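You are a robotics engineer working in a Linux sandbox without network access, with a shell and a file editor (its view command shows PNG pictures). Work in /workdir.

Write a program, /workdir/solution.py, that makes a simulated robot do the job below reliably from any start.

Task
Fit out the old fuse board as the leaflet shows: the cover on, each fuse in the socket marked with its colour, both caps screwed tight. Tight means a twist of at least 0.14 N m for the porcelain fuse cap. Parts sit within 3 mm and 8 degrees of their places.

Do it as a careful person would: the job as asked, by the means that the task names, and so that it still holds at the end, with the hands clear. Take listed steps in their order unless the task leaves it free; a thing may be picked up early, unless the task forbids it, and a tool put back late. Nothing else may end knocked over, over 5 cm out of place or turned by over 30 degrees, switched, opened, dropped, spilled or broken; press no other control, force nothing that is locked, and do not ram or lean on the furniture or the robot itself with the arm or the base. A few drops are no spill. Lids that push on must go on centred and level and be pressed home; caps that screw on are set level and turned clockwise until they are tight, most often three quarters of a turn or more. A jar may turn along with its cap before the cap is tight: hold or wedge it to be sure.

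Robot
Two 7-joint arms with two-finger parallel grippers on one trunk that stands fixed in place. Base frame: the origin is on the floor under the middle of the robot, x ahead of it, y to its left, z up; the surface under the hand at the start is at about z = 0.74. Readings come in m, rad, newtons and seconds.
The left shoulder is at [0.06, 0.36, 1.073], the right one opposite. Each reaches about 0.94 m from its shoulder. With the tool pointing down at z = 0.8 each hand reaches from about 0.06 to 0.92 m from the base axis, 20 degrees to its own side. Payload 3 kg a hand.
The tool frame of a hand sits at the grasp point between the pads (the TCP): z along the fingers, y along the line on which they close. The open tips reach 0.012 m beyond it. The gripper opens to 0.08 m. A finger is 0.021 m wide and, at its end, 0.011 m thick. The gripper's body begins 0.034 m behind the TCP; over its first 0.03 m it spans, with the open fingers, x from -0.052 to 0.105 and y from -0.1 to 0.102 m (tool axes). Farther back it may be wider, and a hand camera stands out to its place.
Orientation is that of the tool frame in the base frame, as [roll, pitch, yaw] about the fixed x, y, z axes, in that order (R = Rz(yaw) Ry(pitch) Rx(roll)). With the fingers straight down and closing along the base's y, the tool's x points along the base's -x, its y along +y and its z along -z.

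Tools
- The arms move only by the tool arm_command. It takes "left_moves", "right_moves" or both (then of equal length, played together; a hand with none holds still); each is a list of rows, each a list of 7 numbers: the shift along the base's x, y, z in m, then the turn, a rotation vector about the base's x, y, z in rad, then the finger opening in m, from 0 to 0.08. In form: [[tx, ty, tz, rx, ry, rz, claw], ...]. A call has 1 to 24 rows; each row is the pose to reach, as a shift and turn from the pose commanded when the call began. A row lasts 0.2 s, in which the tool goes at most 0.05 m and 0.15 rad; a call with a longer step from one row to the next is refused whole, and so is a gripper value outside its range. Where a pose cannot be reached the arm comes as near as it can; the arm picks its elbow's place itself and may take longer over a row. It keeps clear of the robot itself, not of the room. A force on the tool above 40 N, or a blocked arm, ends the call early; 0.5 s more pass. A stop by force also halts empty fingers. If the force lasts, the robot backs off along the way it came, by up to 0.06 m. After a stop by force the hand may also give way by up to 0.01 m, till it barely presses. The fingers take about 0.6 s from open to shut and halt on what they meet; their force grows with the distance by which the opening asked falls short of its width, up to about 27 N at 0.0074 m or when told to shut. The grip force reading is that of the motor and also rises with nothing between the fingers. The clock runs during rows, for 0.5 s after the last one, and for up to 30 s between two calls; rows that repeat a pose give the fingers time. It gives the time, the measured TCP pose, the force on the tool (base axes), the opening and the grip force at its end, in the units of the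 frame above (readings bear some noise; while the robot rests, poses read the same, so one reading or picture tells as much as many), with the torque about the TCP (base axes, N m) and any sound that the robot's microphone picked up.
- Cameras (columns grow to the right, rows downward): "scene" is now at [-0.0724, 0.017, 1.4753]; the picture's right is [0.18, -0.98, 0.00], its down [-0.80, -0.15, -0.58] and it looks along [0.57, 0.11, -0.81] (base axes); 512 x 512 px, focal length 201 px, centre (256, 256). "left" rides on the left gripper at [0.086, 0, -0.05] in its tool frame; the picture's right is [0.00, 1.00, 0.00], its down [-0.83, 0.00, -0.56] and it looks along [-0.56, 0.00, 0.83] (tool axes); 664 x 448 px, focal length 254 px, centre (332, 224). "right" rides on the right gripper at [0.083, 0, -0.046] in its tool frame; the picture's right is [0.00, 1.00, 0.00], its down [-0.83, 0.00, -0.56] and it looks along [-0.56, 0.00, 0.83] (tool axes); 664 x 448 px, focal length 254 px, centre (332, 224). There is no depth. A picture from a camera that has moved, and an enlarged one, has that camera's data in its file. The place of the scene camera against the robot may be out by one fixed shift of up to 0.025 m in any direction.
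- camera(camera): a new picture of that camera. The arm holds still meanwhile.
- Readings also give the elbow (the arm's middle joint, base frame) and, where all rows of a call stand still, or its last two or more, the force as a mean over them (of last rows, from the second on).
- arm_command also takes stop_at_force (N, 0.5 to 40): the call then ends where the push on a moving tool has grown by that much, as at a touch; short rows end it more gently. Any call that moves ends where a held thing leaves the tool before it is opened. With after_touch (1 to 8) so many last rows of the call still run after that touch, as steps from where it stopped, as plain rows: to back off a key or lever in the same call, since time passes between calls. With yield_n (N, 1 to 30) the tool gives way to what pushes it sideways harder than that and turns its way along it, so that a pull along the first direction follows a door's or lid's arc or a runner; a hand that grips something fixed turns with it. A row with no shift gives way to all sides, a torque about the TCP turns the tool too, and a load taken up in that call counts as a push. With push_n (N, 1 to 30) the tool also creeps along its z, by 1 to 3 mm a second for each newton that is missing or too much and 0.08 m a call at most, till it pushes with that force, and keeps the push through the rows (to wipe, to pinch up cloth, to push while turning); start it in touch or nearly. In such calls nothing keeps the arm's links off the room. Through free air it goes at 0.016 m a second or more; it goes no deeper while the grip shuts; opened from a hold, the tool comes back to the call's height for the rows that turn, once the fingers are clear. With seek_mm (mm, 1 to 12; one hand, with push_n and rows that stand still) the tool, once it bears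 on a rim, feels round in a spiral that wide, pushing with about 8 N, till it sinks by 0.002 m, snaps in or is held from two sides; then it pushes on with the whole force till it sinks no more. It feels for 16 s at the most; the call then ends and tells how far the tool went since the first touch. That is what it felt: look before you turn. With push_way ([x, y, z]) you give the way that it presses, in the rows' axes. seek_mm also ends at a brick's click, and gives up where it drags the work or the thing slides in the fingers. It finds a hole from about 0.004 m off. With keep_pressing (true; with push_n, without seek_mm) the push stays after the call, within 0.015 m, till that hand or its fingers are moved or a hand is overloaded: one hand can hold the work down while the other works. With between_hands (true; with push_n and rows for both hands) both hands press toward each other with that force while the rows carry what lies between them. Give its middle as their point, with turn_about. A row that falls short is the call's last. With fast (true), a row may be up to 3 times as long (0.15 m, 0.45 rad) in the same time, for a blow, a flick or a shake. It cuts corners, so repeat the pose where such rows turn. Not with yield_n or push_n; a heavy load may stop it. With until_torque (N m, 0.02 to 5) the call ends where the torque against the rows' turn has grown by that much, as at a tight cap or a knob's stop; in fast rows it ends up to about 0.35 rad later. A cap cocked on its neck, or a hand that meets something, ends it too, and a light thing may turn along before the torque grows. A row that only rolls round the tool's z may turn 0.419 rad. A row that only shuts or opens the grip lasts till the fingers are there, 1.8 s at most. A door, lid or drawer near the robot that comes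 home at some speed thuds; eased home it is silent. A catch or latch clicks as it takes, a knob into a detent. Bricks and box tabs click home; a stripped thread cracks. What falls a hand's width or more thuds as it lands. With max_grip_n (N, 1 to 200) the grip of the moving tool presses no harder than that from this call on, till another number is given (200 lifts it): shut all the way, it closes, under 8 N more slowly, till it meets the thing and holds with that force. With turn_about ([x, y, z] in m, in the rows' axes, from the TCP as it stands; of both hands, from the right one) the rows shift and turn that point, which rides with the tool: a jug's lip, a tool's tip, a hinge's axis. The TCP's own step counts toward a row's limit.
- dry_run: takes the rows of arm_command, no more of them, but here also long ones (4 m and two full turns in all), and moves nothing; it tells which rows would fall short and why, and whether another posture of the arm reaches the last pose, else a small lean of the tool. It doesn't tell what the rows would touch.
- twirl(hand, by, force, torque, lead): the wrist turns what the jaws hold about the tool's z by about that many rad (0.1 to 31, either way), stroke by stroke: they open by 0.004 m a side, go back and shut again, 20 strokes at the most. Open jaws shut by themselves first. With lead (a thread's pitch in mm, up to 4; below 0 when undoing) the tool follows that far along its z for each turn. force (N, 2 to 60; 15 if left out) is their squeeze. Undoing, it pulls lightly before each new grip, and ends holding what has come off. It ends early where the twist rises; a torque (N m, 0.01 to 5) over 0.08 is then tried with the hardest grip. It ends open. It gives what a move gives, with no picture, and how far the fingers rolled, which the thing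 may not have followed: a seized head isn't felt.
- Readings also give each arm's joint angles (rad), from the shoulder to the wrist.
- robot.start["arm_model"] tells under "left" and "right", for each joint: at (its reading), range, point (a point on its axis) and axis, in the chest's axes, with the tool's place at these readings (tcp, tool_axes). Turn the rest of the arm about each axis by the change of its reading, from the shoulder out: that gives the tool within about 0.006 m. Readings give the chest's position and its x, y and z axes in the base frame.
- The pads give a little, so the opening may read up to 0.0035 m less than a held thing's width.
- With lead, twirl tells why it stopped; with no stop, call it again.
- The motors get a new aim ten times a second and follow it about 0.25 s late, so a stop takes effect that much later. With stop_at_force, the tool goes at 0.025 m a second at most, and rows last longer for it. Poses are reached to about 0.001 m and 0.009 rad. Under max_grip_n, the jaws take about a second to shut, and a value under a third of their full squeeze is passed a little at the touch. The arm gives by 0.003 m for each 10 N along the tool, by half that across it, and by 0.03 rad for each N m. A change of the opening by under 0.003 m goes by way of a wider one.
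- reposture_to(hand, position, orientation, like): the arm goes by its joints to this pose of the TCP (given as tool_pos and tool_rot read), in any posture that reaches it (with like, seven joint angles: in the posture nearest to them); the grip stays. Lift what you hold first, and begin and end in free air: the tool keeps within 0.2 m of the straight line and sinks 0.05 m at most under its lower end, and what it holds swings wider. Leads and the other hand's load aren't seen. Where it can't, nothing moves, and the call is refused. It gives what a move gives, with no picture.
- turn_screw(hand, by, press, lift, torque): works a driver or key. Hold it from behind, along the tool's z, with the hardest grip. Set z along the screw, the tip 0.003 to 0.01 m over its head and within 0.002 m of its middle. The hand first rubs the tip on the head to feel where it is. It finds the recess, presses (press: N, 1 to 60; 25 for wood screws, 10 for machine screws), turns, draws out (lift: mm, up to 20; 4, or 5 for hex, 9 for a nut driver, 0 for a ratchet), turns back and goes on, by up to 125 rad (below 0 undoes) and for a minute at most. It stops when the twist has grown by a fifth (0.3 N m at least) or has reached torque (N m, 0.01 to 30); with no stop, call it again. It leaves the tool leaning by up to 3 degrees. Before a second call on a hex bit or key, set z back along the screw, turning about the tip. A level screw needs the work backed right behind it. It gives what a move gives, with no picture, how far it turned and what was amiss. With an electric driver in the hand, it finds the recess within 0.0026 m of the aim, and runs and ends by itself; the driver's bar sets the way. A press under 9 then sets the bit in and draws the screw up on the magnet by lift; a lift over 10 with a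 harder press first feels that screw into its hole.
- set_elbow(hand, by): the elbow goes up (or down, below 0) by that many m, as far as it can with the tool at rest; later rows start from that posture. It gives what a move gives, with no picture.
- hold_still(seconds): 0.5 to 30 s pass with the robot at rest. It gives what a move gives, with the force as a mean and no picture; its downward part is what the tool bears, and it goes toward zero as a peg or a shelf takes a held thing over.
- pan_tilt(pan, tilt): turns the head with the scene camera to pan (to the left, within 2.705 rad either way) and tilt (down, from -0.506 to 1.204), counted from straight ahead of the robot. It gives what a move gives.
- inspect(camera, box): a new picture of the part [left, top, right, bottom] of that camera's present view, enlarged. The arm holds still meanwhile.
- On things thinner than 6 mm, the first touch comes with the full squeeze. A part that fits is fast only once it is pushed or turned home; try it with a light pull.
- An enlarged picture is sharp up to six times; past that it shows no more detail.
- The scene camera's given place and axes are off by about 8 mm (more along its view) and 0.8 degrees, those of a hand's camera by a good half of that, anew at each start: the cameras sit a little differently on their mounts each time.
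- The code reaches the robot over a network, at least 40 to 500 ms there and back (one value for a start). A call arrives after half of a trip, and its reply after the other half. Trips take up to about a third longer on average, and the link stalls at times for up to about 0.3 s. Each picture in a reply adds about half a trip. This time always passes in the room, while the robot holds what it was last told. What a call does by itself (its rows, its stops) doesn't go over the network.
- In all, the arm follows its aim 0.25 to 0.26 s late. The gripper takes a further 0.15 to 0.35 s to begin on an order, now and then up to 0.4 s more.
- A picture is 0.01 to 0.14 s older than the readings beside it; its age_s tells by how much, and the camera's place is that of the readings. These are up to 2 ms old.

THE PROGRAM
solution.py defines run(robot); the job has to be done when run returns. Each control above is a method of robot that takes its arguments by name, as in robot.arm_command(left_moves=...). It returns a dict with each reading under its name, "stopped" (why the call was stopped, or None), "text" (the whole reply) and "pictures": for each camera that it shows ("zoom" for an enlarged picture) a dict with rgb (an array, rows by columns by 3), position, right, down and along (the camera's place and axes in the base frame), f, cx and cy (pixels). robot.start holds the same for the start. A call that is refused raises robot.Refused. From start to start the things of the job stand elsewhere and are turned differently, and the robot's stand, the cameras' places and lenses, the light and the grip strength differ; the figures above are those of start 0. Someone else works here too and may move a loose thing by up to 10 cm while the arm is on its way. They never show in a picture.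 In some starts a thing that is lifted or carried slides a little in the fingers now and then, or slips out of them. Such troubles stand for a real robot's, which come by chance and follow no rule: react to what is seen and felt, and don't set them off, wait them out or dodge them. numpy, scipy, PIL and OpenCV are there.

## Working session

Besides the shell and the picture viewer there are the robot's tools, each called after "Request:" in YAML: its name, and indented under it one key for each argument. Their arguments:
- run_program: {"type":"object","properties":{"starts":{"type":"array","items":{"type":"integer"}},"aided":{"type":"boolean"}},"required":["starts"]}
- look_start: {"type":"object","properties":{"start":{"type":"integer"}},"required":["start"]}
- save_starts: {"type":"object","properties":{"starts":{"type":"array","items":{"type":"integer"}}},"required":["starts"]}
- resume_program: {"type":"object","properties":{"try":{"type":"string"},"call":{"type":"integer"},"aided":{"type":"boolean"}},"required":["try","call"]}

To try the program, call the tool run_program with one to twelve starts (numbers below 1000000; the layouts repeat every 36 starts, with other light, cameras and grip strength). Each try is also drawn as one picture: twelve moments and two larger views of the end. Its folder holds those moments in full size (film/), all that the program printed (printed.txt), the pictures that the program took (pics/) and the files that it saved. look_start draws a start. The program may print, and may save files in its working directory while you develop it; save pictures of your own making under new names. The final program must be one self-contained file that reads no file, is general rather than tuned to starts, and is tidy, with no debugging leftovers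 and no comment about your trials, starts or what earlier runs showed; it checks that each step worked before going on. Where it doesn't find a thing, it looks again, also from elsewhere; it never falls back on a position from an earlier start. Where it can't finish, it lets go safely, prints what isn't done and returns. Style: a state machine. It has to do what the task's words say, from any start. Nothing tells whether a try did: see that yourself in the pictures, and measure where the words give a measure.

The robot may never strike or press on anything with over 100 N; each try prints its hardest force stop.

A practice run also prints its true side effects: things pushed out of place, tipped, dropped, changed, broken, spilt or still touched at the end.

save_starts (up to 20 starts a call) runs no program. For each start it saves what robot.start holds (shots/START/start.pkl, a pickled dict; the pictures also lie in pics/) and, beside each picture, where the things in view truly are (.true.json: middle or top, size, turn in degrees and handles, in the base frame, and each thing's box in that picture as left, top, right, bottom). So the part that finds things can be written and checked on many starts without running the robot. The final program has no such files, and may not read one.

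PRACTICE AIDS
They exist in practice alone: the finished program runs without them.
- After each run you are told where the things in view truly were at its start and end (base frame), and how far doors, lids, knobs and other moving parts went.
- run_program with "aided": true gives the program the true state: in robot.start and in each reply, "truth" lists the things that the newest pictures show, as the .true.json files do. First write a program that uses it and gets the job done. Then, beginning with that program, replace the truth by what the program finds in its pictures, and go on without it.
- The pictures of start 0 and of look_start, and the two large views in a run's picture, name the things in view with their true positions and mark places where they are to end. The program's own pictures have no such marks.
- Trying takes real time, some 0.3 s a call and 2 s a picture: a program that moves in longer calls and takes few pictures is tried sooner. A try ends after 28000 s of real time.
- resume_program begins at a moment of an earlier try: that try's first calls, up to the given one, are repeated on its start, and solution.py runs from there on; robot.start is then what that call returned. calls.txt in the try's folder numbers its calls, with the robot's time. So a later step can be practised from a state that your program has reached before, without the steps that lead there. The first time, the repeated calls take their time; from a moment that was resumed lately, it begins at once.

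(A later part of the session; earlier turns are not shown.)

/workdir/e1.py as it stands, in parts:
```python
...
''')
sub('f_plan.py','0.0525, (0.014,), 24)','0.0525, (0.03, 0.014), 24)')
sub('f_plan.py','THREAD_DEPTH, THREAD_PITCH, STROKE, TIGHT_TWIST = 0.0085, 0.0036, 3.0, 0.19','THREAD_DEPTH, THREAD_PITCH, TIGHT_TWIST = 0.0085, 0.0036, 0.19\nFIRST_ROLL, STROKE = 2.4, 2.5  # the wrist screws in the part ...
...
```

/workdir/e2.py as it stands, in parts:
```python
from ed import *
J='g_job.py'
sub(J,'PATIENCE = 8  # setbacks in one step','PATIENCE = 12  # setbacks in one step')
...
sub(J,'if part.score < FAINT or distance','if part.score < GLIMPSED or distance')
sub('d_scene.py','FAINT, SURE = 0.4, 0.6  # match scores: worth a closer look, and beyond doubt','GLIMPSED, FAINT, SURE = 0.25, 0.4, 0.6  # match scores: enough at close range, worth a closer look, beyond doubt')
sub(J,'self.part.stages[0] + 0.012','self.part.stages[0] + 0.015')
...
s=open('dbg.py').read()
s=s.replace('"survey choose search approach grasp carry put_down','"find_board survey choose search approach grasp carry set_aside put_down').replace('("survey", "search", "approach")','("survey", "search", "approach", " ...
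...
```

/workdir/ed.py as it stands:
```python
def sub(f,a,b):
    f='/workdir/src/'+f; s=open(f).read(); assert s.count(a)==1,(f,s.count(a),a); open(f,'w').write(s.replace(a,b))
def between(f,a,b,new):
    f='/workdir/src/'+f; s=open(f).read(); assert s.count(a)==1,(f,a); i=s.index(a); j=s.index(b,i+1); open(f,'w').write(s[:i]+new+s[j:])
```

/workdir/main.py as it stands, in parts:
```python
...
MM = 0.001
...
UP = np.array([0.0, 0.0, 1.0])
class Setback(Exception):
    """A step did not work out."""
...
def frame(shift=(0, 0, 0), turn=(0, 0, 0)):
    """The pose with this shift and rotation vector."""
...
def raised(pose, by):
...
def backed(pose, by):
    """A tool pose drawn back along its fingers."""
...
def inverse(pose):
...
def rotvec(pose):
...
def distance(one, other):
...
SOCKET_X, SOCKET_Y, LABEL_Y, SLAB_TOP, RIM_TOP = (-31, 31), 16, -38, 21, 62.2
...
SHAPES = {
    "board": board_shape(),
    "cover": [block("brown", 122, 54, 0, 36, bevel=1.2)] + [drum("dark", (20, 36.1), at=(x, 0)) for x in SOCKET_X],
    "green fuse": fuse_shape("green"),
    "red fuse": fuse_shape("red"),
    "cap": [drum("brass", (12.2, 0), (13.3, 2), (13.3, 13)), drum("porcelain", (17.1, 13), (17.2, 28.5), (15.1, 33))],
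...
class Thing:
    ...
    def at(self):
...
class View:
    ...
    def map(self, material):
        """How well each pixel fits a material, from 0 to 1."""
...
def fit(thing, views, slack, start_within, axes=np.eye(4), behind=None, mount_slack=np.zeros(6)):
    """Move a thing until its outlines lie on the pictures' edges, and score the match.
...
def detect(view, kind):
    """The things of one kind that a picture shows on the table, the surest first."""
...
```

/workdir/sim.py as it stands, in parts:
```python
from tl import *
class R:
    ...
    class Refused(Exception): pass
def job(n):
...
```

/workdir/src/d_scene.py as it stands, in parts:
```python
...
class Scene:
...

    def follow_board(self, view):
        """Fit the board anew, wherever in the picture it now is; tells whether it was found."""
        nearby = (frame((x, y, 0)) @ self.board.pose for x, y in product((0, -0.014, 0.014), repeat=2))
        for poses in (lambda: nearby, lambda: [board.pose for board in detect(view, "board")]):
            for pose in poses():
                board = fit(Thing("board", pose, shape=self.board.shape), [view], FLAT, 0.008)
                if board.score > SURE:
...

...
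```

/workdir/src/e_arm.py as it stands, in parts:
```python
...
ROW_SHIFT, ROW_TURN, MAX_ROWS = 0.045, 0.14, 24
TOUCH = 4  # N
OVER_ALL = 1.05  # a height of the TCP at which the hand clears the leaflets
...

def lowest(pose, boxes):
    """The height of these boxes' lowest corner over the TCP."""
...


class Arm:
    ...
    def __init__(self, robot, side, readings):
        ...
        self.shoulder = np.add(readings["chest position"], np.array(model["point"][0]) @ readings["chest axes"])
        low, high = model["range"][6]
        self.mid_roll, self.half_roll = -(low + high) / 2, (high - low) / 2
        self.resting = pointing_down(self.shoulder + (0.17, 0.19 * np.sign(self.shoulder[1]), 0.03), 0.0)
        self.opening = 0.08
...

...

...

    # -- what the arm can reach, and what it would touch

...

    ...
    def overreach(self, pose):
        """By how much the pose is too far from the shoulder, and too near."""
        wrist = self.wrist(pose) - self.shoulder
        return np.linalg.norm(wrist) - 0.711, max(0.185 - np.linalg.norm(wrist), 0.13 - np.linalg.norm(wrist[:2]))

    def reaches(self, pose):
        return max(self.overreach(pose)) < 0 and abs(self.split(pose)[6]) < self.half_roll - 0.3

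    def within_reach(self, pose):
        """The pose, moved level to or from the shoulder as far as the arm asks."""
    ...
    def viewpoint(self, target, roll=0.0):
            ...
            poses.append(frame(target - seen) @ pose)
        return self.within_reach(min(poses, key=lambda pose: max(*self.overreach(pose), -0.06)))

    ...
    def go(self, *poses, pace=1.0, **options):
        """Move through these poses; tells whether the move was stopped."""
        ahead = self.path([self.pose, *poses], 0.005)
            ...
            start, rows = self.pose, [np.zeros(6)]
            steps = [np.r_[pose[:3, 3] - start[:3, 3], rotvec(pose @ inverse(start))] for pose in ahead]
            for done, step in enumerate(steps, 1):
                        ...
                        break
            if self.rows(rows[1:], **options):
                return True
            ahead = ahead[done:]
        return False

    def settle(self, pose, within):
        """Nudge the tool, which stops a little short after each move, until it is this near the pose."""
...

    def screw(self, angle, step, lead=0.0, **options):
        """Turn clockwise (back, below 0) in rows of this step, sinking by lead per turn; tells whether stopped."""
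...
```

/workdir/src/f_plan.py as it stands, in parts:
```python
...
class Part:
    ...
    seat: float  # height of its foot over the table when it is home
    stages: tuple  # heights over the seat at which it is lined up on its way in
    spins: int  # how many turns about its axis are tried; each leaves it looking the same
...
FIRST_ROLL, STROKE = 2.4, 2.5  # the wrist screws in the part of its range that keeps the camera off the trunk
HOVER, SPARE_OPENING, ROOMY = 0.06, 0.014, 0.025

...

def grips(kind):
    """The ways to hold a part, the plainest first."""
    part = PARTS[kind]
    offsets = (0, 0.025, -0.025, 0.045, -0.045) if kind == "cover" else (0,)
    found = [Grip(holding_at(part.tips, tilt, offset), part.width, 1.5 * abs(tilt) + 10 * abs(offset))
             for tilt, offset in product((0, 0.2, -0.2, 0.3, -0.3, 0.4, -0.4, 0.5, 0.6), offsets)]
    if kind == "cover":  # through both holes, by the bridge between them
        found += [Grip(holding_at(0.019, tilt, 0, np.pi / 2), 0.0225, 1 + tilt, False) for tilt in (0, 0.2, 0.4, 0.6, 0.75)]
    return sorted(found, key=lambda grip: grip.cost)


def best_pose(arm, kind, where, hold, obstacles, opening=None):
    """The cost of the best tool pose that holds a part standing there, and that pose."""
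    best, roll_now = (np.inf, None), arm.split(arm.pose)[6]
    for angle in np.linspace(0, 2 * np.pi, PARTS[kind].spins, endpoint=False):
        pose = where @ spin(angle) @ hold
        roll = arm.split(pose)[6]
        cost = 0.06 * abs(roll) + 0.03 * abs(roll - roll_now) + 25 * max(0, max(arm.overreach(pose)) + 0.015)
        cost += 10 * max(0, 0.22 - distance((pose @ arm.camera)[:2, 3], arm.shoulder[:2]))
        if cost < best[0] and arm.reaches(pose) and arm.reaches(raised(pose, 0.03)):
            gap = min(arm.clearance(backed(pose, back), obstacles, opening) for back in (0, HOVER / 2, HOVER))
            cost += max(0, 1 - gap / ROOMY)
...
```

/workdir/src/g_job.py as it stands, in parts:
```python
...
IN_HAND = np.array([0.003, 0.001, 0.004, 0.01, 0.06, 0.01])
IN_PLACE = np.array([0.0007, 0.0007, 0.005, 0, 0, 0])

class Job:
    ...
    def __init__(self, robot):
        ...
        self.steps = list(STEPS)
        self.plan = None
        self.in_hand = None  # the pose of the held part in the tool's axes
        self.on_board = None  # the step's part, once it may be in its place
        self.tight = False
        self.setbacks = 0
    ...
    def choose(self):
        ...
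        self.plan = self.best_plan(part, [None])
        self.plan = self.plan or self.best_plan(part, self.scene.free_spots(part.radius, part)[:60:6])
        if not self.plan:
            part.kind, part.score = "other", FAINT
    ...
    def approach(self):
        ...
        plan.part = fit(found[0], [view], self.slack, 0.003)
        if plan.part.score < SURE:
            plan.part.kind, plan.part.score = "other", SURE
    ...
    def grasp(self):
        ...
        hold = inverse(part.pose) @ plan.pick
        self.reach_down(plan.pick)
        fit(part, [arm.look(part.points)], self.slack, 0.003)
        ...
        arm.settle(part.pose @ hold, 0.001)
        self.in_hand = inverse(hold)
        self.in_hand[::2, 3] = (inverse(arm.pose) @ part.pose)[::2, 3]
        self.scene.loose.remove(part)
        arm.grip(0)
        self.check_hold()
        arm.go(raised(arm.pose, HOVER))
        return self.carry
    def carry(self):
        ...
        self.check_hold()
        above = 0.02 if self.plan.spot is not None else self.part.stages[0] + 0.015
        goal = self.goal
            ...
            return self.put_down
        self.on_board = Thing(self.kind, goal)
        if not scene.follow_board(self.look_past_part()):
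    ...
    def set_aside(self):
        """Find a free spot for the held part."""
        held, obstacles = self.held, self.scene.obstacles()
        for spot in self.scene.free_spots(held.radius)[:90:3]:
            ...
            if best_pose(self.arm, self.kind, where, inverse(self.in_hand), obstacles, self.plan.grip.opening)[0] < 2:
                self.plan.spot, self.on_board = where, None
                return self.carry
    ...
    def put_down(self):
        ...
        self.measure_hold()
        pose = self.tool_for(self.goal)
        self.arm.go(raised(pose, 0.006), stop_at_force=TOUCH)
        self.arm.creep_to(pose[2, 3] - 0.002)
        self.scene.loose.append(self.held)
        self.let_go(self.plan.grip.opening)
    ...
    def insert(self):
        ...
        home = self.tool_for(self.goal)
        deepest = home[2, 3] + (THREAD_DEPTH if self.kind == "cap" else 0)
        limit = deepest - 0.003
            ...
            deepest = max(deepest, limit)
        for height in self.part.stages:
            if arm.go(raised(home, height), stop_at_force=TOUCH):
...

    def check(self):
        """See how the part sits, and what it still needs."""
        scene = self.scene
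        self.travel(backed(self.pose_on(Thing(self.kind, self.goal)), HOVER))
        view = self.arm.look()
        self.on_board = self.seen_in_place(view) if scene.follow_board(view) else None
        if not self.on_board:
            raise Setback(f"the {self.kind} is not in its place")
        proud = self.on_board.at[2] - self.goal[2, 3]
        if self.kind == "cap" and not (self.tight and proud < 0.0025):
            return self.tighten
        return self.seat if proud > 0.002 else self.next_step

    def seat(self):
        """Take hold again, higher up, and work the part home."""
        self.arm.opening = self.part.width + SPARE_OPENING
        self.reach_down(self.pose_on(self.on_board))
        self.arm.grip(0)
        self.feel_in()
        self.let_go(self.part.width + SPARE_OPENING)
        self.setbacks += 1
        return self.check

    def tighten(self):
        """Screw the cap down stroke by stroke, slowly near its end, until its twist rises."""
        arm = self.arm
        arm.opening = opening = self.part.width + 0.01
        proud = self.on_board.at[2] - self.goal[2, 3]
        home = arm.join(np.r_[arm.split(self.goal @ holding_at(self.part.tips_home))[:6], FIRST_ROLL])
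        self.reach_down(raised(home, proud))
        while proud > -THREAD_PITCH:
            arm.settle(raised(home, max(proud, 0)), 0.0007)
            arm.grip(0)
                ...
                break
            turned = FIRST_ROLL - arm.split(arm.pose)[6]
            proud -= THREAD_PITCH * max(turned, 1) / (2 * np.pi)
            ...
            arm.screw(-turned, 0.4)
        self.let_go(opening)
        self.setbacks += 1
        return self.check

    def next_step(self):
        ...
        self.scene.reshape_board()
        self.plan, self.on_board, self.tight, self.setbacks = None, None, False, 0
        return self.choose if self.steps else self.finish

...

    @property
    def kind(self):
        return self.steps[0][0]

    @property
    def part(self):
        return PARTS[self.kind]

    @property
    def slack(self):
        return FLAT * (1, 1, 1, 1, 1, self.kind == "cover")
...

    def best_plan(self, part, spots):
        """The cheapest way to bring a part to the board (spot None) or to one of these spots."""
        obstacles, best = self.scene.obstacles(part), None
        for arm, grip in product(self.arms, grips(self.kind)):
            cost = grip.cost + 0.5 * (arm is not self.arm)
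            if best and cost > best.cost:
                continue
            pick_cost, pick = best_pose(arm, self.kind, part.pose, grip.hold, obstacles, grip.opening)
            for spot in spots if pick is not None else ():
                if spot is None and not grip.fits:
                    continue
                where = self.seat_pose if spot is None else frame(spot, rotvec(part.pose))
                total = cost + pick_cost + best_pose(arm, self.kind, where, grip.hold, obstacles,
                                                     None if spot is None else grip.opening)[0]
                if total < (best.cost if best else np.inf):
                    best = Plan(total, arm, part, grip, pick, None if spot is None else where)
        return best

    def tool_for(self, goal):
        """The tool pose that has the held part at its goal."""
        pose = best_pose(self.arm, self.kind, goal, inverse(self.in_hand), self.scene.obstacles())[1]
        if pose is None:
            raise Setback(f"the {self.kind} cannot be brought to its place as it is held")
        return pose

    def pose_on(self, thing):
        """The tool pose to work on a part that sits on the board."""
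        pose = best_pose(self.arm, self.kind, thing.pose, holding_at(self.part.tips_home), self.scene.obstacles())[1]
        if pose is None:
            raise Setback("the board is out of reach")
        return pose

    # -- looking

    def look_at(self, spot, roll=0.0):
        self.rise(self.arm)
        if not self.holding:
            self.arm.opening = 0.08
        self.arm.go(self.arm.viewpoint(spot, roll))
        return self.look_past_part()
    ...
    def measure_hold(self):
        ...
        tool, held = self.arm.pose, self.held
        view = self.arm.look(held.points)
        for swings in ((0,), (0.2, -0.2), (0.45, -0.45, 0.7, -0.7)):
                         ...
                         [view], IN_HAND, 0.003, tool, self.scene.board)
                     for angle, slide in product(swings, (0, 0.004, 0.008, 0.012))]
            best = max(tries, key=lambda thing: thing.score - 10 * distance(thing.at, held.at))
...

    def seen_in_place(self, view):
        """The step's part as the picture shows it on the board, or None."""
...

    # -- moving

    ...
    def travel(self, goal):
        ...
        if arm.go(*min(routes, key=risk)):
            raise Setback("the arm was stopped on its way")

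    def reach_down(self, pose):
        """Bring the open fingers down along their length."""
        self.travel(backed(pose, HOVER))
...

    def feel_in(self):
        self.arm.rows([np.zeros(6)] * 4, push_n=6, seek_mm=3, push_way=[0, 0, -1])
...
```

View /workdir/pics/a.png

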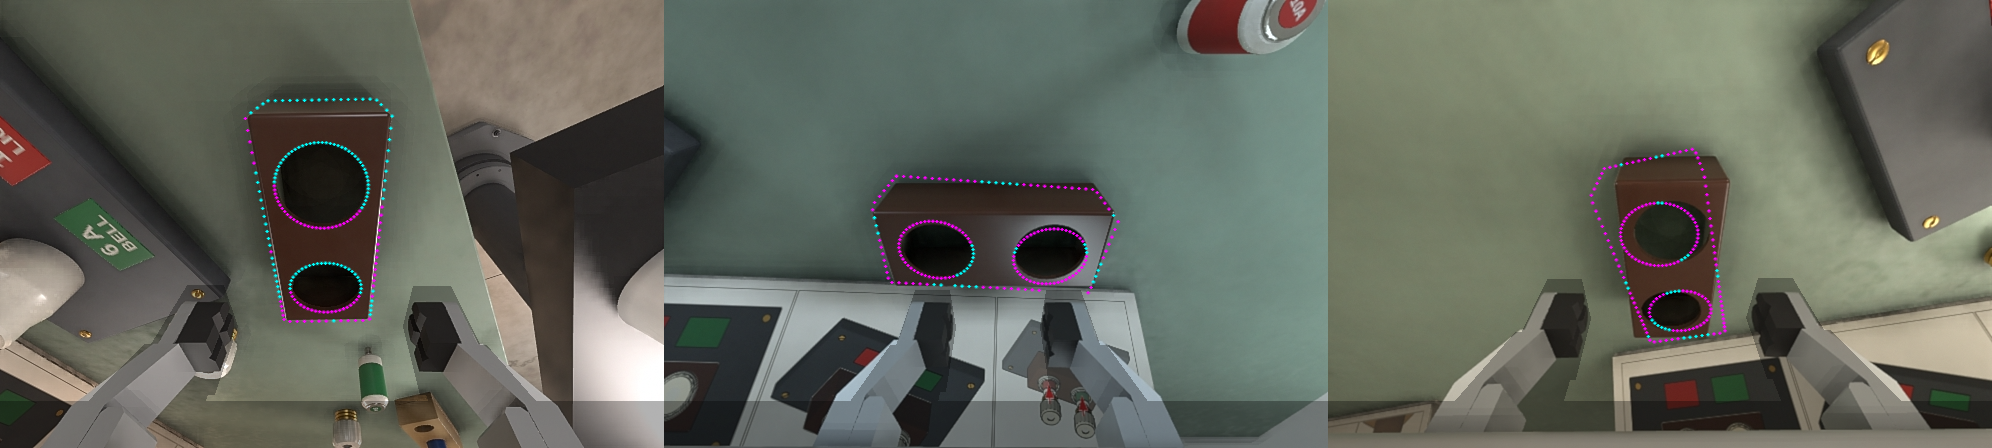

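```bash
cd /workdir && cat > e3.py <<'E'
from ed import *
A,P,J,D='e_arm.py','f_plan.py','g_job.py','d_scene.py'
# ---- arm
sub(A,'''        low, high = model["range"][6]
        self.mid_roll, self.half_roll = -(low + high) / 2, (high - low) / 2
''','''        self.last_joint_range = low, high = model["range"][6]
        self.mid_roll, self.half_roll = -(low + high) / 2, (high - low) / 2
''')
sub(A,'''    # -- what the arm can reach''','''    @property
    def roll(self):
        return self.split(self.pose)[6]

    @property
    def last_roll(self):
        """The anticlockwise end of the roll in the arm's present posture."""
        return self.roll + self.readings[f"{self.side}_joint angles"][6] - self.last_joint_range[0]

    # -- what the arm can reach''')
sub(A,'''        """By how much the pose is too far from the shoulder, and too near."""
        wrist = self.wrist(pose) - self.shoulder
        return np.linalg.norm(wrist) - 0.711, max(0.185 - np.linalg.norm(wrist), 0.13 - np.linalg.norm(wrist[:2]))
''','''        """By how much the pose is too far from the shoulder, and too near (scaled down, for wider margins)."""
        wrist = self.wrist(pose) - self.shoulder
        length = np.linalg.norm(wrist)
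        return length - 0.711, 0.4 * max(0.185 - length, 0.13 - np.linalg.norm(wrist[:2]))
''')
sub(A,'key=lambda pose: max(*self.overreach(pose), -0.06))','key=lambda pose: max(*self.overreach(pose), -0.03))')
sub(A,'"""Move through these poses; tells whether the move was stopped."""','"""Move through these poses; tells whether the move was stopped or fell short."""')
sub(A,'''            if self.rows(rows[1:], **options):
                return True
''','''            if self.rows(rows[1:], **options) or self.way_to(ahead[done - 1]) is None:
                return True
''')
sub(A,'''            steps = [np.r_[pose[:3, 3] - start[:3, 3], rotvec(pose @ inverse(start))] for pose in ahead]''','''            steps = [step_between(start, pose) for pose in ahead]''')
sub(A,'''def lowest(pose, boxes):''','''def step_between(start, end):
    return np.r_[end[:3, 3] - start[:3, 3], rotvec(end @ inverse(start))]


def lowest(pose, boxes):''')
between(A,'    def settle(self','    def screw(','''    def way_to(self, pose):
        """The shift and turn to a pose that the tool should be at or near; None if it is not."""
        step = step_between(self.pose, pose)
        return step if np.linalg.norm(step[:3]) < 0.015 and np.linalg.norm(step[3:]) < 0.12 else None

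    def creep(self, pose):
        """Go slowly to a near pose; tells whether something was touched.

        The joints stick on tiny nudges, so a miss is best made up for during a step of a few millimetres."""
        step = self.way_to(pose)
        if step is None:
            raise Setback("the arm fell short of its pose")
        count = int(np.linalg.norm(step[:3]) / 0.0015) + 1
        return self.rows(np.linspace(0 * step, step, count + 1)[1:], stop_at_force=TOUCH)

    def sink(self, pose, height):
        """Come down on a pose from this height over it, step by step, until a touch."""
        if not self.go(raised(pose, height), stop_at_force=TOUCH):
            any(self.creep(raised(pose, left)) for left in np.linspace(height, 0, int(height / STEP) + 1)[1:])

''')
sub(A,'TOUCH = 4  # N','TOUCH, STEP = 4, 0.004  # the force that counts as a touch, and the length of a careful step')
# ---- plan
between(P,'    stages: tuple','THREAD_DEPTH','''    entry: float  # height of its foot over the seat where it first comes near the board's parts
    spins: int  # how many turns about its axis are tried; each leaves it looking the same
    likeness: float = SURE  # the least match score, seen from close by


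FUSE = Part(0.0215, 0.029, 0.035, 0.029, 0.034, 24)
PARTS = {"cover": Part(0.054, 0.014, 0.014, 0.021, 0.042, 2, FAINT), "green fuse": FUSE, "red fuse": FUSE,
         "cap": Part(0.034, 0.007, 0.013, 0.0525, 0.027, 24)}
''')
sub(P,'HOVER, SPARE_OPENING, ROOMY = 0.06, 0.014, 0.025','HOVER, SPARE_OPENING, ROOMY, LONGEST_SLIDE = 0.06, 0.014, 0.025, 0.02')
between(P,'def grips(kind)','def best_pose','''def grips(kind):
    """The ways to hold a part."""
    part = PARTS[kind]
    tilts = 0, 0.2, -0.2, 0.3, -0.3, 0.4, -0.4, 0.5, -0.5, 0.6, 0.75
    offsets = (0, 0.025, -0.025, 0.045, -0.045) if kind == "cover" else (0,)
    found = [Grip(holding_at(part.tips, tilt, offset), part.width, 1.5 * abs(tilt) + 10 * abs(offset))
             for tilt, offset in product(tilts, offsets)]
    if kind == "cover":  # through the holes: by the bridge between them, or by an end
        found += [Grip(frame((along, 0, 0)) @ holding_at(0.019, tilt, 0, np.pi / 2), width, cost + abs(tilt), False)
                  for tilt in tilts for along, width, cost in ((0, 0.0225, 1), (0.056, 0.011, 1.4), (-0.056, 0.011, 1.4))]
        found.append(Grip(holding_at(0.023, 0.8, 0.005, np.pi / 2), 0.0225, 2, False))
    return found


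''')
sub(P,'''    best, roll_now = (np.inf, None), arm.split(arm.pose)[6]''','''    best, roll_now = (np.inf, None), arm.roll''')
between(P,'        cost = 0.06 * abs(roll)','            gap = min','''        strain = max(*arm.overreach(pose), *arm.overreach(raised(pose, 0.04)))
        cost = 0.06 * abs(roll) + 0.03 * abs(roll - roll_now) + 25 * max(0, strain + 0.015)
        cost += 3 * max(0, 0.22 - distance((pose @ arm.camera)[:2, 3], arm.shoulder[:2]))
        if cost < best[0] and strain < 0 and abs(roll) < arm.half_roll - 0.3:
''')
between(A,'    def reaches(self','    def within_reach','')
# ---- scene
sub(D,'''    def follow_board(self, view):
        """Fit the board anew, wherever in the picture it now is; tells whether it was found."""''','''    def follow_board(self, *views):
        """Fit the board anew, wherever in the pictures it now is; tells whether it was found."""''')
sub(D,'for board in detect(view, "board")]','for board in detect(views[-1], "board")]')
sub(D,'shape=self.board.shape), [view], FLAT','shape=self.board.shape), views, FLAT')
# ---- job
sub(J,'IN_PLACE = np.array([0.0007, 0.0007, 0.005, 0, 0, 0])','IN_PLACE = np.array([0.002, 0.002, 0.005, 0.03, 0.03, 0])')
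sub(J,'''        self.plan = None
        self.in_hand''','''        self.grips = grips(self.kind)
        self.plan = None
        self.in_hand''')
sub(J,'''        self.plan, self.on_board, self.tight, self.setbacks = None, None, False, 0
        return self.choose if self.steps else self.finish''','''        self.plan, self.on_board, self.tight, self.setbacks = None, False, False, 0
        if not self.steps:
            return self.finish
        self.grips = grips(self.kind)
        return self.choose''')
sub(J,'''        self.on_board = None  # the step's part, once it may be in its place
''','''        self.on_board = False  # the step's part may be in its place
        self.proud = 0.0  # how far over its seat it was last seen
''')
sub(J,'self.plan.spot, self.on_board = where, None','self.plan.spot, self.on_board = where, False')
sub(J,'self.on_board = Thing(self.kind, goal)','self.on_board = True')
sub(J,'if plan.part.score < SURE:','if plan.part.score < self.part.likeness:')
between(J,'        self.reach_down(plan.pick)','        self.in_hand = inverse(hold)','''        plan.grip.cost += 0.2  # if this comes to nothing, another grip gets its turn
        self.reach_down(plan.pick)
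        fit(part, [arm.look(part.points)], self.slack, 0.003)
        if part.score < GLIMPSED or distance((part.pose @ hold)[:3, 3], plan.pick[:3, 3]) > 0.005:
            raise Setback(f"the {self.kind} is not between the fingers")
        arm.creep(part.pose @ hold)
''')
sub(J,'arm.go(raised(arm.pose, HOVER))','arm.go(raised(arm.pose, 0.01), arm.within_reach(raised(arm.pose, HOVER)))')
sub(J,'above = 0.02 if self.plan.spot is not None else self.part.stages[0] + 0.015','above = LONGEST_SLIDE + STEP + (self.part.entry if self.plan.spot is None else 0)')
between(J,'        pose = self.tool_for(self.goal)\n        self.arm.go(raised(pose, 0.006)','        self.scene.loose.append(self.held)','''        self.arm.sink(raised(self.tool_for(self.goal), -0.002), 3 * STEP)
''')
between(J,'        for height in self.part.stages:','        self.check_hold()\n        if arm.height','''        arm.sink(raised(home, limit - home[2, 3]), home[2, 3] + self.part.entry + 2 * STEP - limit)
''')
between(J,'    def check(self)','    def tighten(self)','''    def check(self):
        """See from two sides how the part sits, and what it still needs."""
        views = []
        for roll in (0.4, 1.8):
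            self.travel(self.over_seat(HOVER, roll))
            views.append(self.arm.look())
        if not self.scene.follow_board(*views):
            raise Setback("the board is not where it was")
        part = self.seen_in_place(views)
        self.on_board = part is not None
        if not part:
            raise Setback(f"the {self.kind} is not in its place")
        self.proud = part.at[2] - self.seat_pose[2, 3]
        if self.proud < 0.002 and (self.tight or self.kind != "cap"):
            return self.next_step
        self.setbacks += 1
        return self.tighten if self.kind == "cap" and self.proud < THREAD_DEPTH + 0.002 else self.seat

    def seat(self):
        """Take hold again, higher up, and work the part home."""
        self.arm.opening = opening = self.part.width + SPARE_OPENING
        pose = self.over_seat(self.proud, 1.8)
        if self.kind == "cover":
            pose = raised(self.tool_for(self.seat_pose, holding_at(self.part.tips_home)), self.proud)
        self.reach_down(pose)
        self.arm.creep(pose)
        self.arm.grip(0)
        self.feel_in()
        self.let_go(opening)
        return self.check

''')
between(J,'        proud = self.on_board.at[2] - self.goal[2, 3]\n        home = arm.join','            arm.grip(0)\n            step =','''        proud, first_roll = self.proud, min(FIRST_ROLL, arm.last_roll - 0.3)
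        self.reach_down(self.over_seat(proud, first_roll))
        while proud > -THREAD_PITCH:
            arm.creep(self.over_seat(max(proud, 0), first_roll))
''')
sub(J,'turned = FIRST_ROLL - arm.split(arm.pose)[6]','turned = first_roll - arm.roll')
sub(J,'''        self.let_go(opening)
        self.setbacks += 1
        return self.check''','''        self.let_go(opening)
        return self.check''')
between(J,'    def best_plan(self','    # -- looking','''    def best_plan(self, part, spots):
        """The cheapest way to bring a part to the board (spot None) or to one of these spots."""
        obstacles, best = self.scene.obstacles(part), None
        for arm, grip in product(self.arms, sorted(self.grips, key=lambda grip: grip.cost)):
            cost = grip.cost + 0.5 * (arm is not self.arm)
            if (best and cost > best.cost) or (spots[0] is None and not grip.fits):
                continue
            pick_cost, pick = best_pose(arm, self.kind, part.pose, grip.hold, obstacles, grip.opening)
            for spot in spots if pick is not None else ():
                where = self.seat_pose if spot is None else spot
                total = cost + pick_cost + best_pose(arm, self.kind, where, grip.hold, obstacles,
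                                                     None if spot is None else grip.opening)[0]
                if total < (best.cost if best else np.inf):
                    best = Plan(total, arm, part, grip, pick, spot)
        return best

    def handy_spots(self, part):
        """Poses on the free table, near the board, from which the part could be fitted with the plainest grip."""
        obstacles, grip, found = self.scene.obstacles(part), self.grips[0], []
        arm = min(self.arms, key=lambda arm: distance(arm.shoulder, self.scene.board.at))
        for spot in self.scene.free_spots(part.radius, part)[:150:3]:
            where = frame(spot, rotvec(part.pose))
            cost = best_pose(arm, self.kind, where, grip.hold, obstacles, grip.opening)[0]
            found.append((cost + distance(spot, self.scene.board.at) + distance(spot, part.at), where))
        return [where for cost, where in sorted(found, key=lambda entry: entry[0]) if cost < np.inf]

    def tool_for(self, goal, hold=None):
        """The tool pose that has the part at this goal."""
        hold = inverse(self.in_hand) if hold is None else hold
        pose = best_pose(self.arm, self.kind, goal, hold, self.scene.obstacles())[1]
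        if pose is None:
            raise Setback(f"the {self.kind} cannot be brought to its place as it is held")
        return pose

    def over_seat(self, height, roll):
        """The tool pose with this roll, upright and this high over where it would hold the seated part."""
        return self.arm.join(np.r_[self.arm.split(raised(self.seat_pose @ holding_at(self.part.tips_home), height))[:6], roll])

''')
sub(J,'''        self.plan = self.plan or self.best_plan(part, self.scene.free_spots(part.radius, part)[:60:6])
''','''        if not self.plan and (spots := self.handy_spots(part)):
            self.plan = self.best_plan(part, spots[:6])
''')
between(J,'        held, obstacles = self.held, self.scene.obstacles()','                self.plan.spot, self','''        obstacles = self.scene.obstacles()
        for where in self.handy_spots(self.plan.part):
            if best_pose(self.arm, self.kind, where, inverse(self.in_hand), obstacles, self.plan.grip.opening)[0] < 2:
''')
sub(J,'view = self.arm.look(held.points)','view = self.arm.look(np.vstack([held.points, held.points - LONGEST_SLIDE * UP]))')
sub(J,'product(swings, (0, 0.004, 0.008, 0.012))]','product(swings, np.linspace(0, LONGEST_SLIDE, 6))]')
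between(J,'    def seen_in_place(self','    # -- moving','''    def seen_in_place(self, views):
        """The step's part as the pictures show it on the board, or None."""
        shape = SHAPES["cover"][:1] if self.kind == "cover" else None
        tries = [fit(Thing(self.kind, raised(self.seat_pose, proud), shape=shape,
                           hidden_below=-1 if shape else RIM_TOP * MM - self.part.seat - proud + 0.001),
                     views, IN_PLACE, 0.004, behind=self.scene.board) for proud in np.arange(5) * 0.004]
        best = max(tries, key=lambda thing: thing.score)
        return best if best.score > FAINT else None

''')
sub(J,'raise Setback("the arm was stopped on its way")','raise Setback("the arm did not get to its pose")')
between(J,'        """Bring the open fingers down along','    def feel_in','''        """Bring the open fingers down along their length, to a last step from the pose."""
        self.travel(backed(pose, HOVER))
        if self.arm.go(backed(pose, STEP), stop_at_force=TOUCH):
            raise Setback("the fingers did not get down")

''')
E
python3 e3.py && ./build.sh && cat > t11.py <<'E'
from sim import *
import sys
for n in map(int,sys.argv[1:]) if sys.argv[1:] else range(36):
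    J=job(n); out=[]
    for k in ('cover','green fuse','red fuse','cap'):
        J.steps=[s for s in S.STEPS if s[0]==k]; J.grips=S.grips(k)
        for c in [t for t in J.scene.loose if t.kind==k]:
            t0=time.time(); p=J.best_plan(c,[None])
            if not p and (sp:=J.handy_spots(c)): p=J.best_plan(c,sp[:6])
            dt=time.time()-t0
            if not p: out.append(k+' NONE'); continue
            if p.cost>0.7 or dt>3: out.append('%s %.2f %s g%.2f w%.0f roll%.1f %s %.0fs'%(k,p.cost,p.arm.side[0],p.grip.cost,p.grip.width*1000,p.arm.split(p.pick)[6],'' if p.spot is None else np.round(p.spot[:2,3],2),dt))
    if out: print(n,' | '.join(out),flush=True)
E
python3 t11.py
```

```text
0 cap 0.70 r g0.45 w34 roll-0.0  1s
4 cap 1.50 r g0.75 w34 roll2.3  0s
5 cover 1.30 r g0.90 w54 roll-0.1  0s
6 cap 1.09 r g0.75 w34 roll2.2  1s
7 cap 1.59 r g0.75 w34 roll2.4  0s
9 cover 1.51 r g1.30 w22 roll-0.9 [ 0.82 -0.42] 1s | cap 0.95 r g0.30 w34 roll-0.7  3s
10 red fuse 1.12 r g0.75 w22 roll2.4  1s
15 cover 1.56 r g1.20 w54 roll-0.2  0s | cap 0.71 r g0.45 w34 roll-0.9  1s
16 cap 0.81 r g0.30 w34 roll1.1  3s
18 cover 2.83 r g2.00 w22 roll2.3 [ 0.7 -0.3] 1s | green fuse 0.83 r g0.60 w22 roll1.9  1s
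19 cover 2.36 r g1.20 w54 roll0.4  0s
20 cover 2.04 r g1.90 w11 roll-0.4 [ 0.73 -0.24] 1s | cap 0.87 l g0.00 w34 roll0.3  2s
21 cap 1.49 r g0.60 w34 roll2.1  1s
25 cover 0.89 r g0.00 w54 roll0.4  0s
27 cover 1.15 r g0.75 w54 roll0.2  0s | cap 0.86 r g0.00 w34 roll-0.9  2s
28 cover 1.30 r g0.75 w54 roll0.2  0s
33 cap 0.74 r g0.45 w34 roll2.1  1s
34 cap 2.41 r g1.12 w34 roll2.4  0s
```

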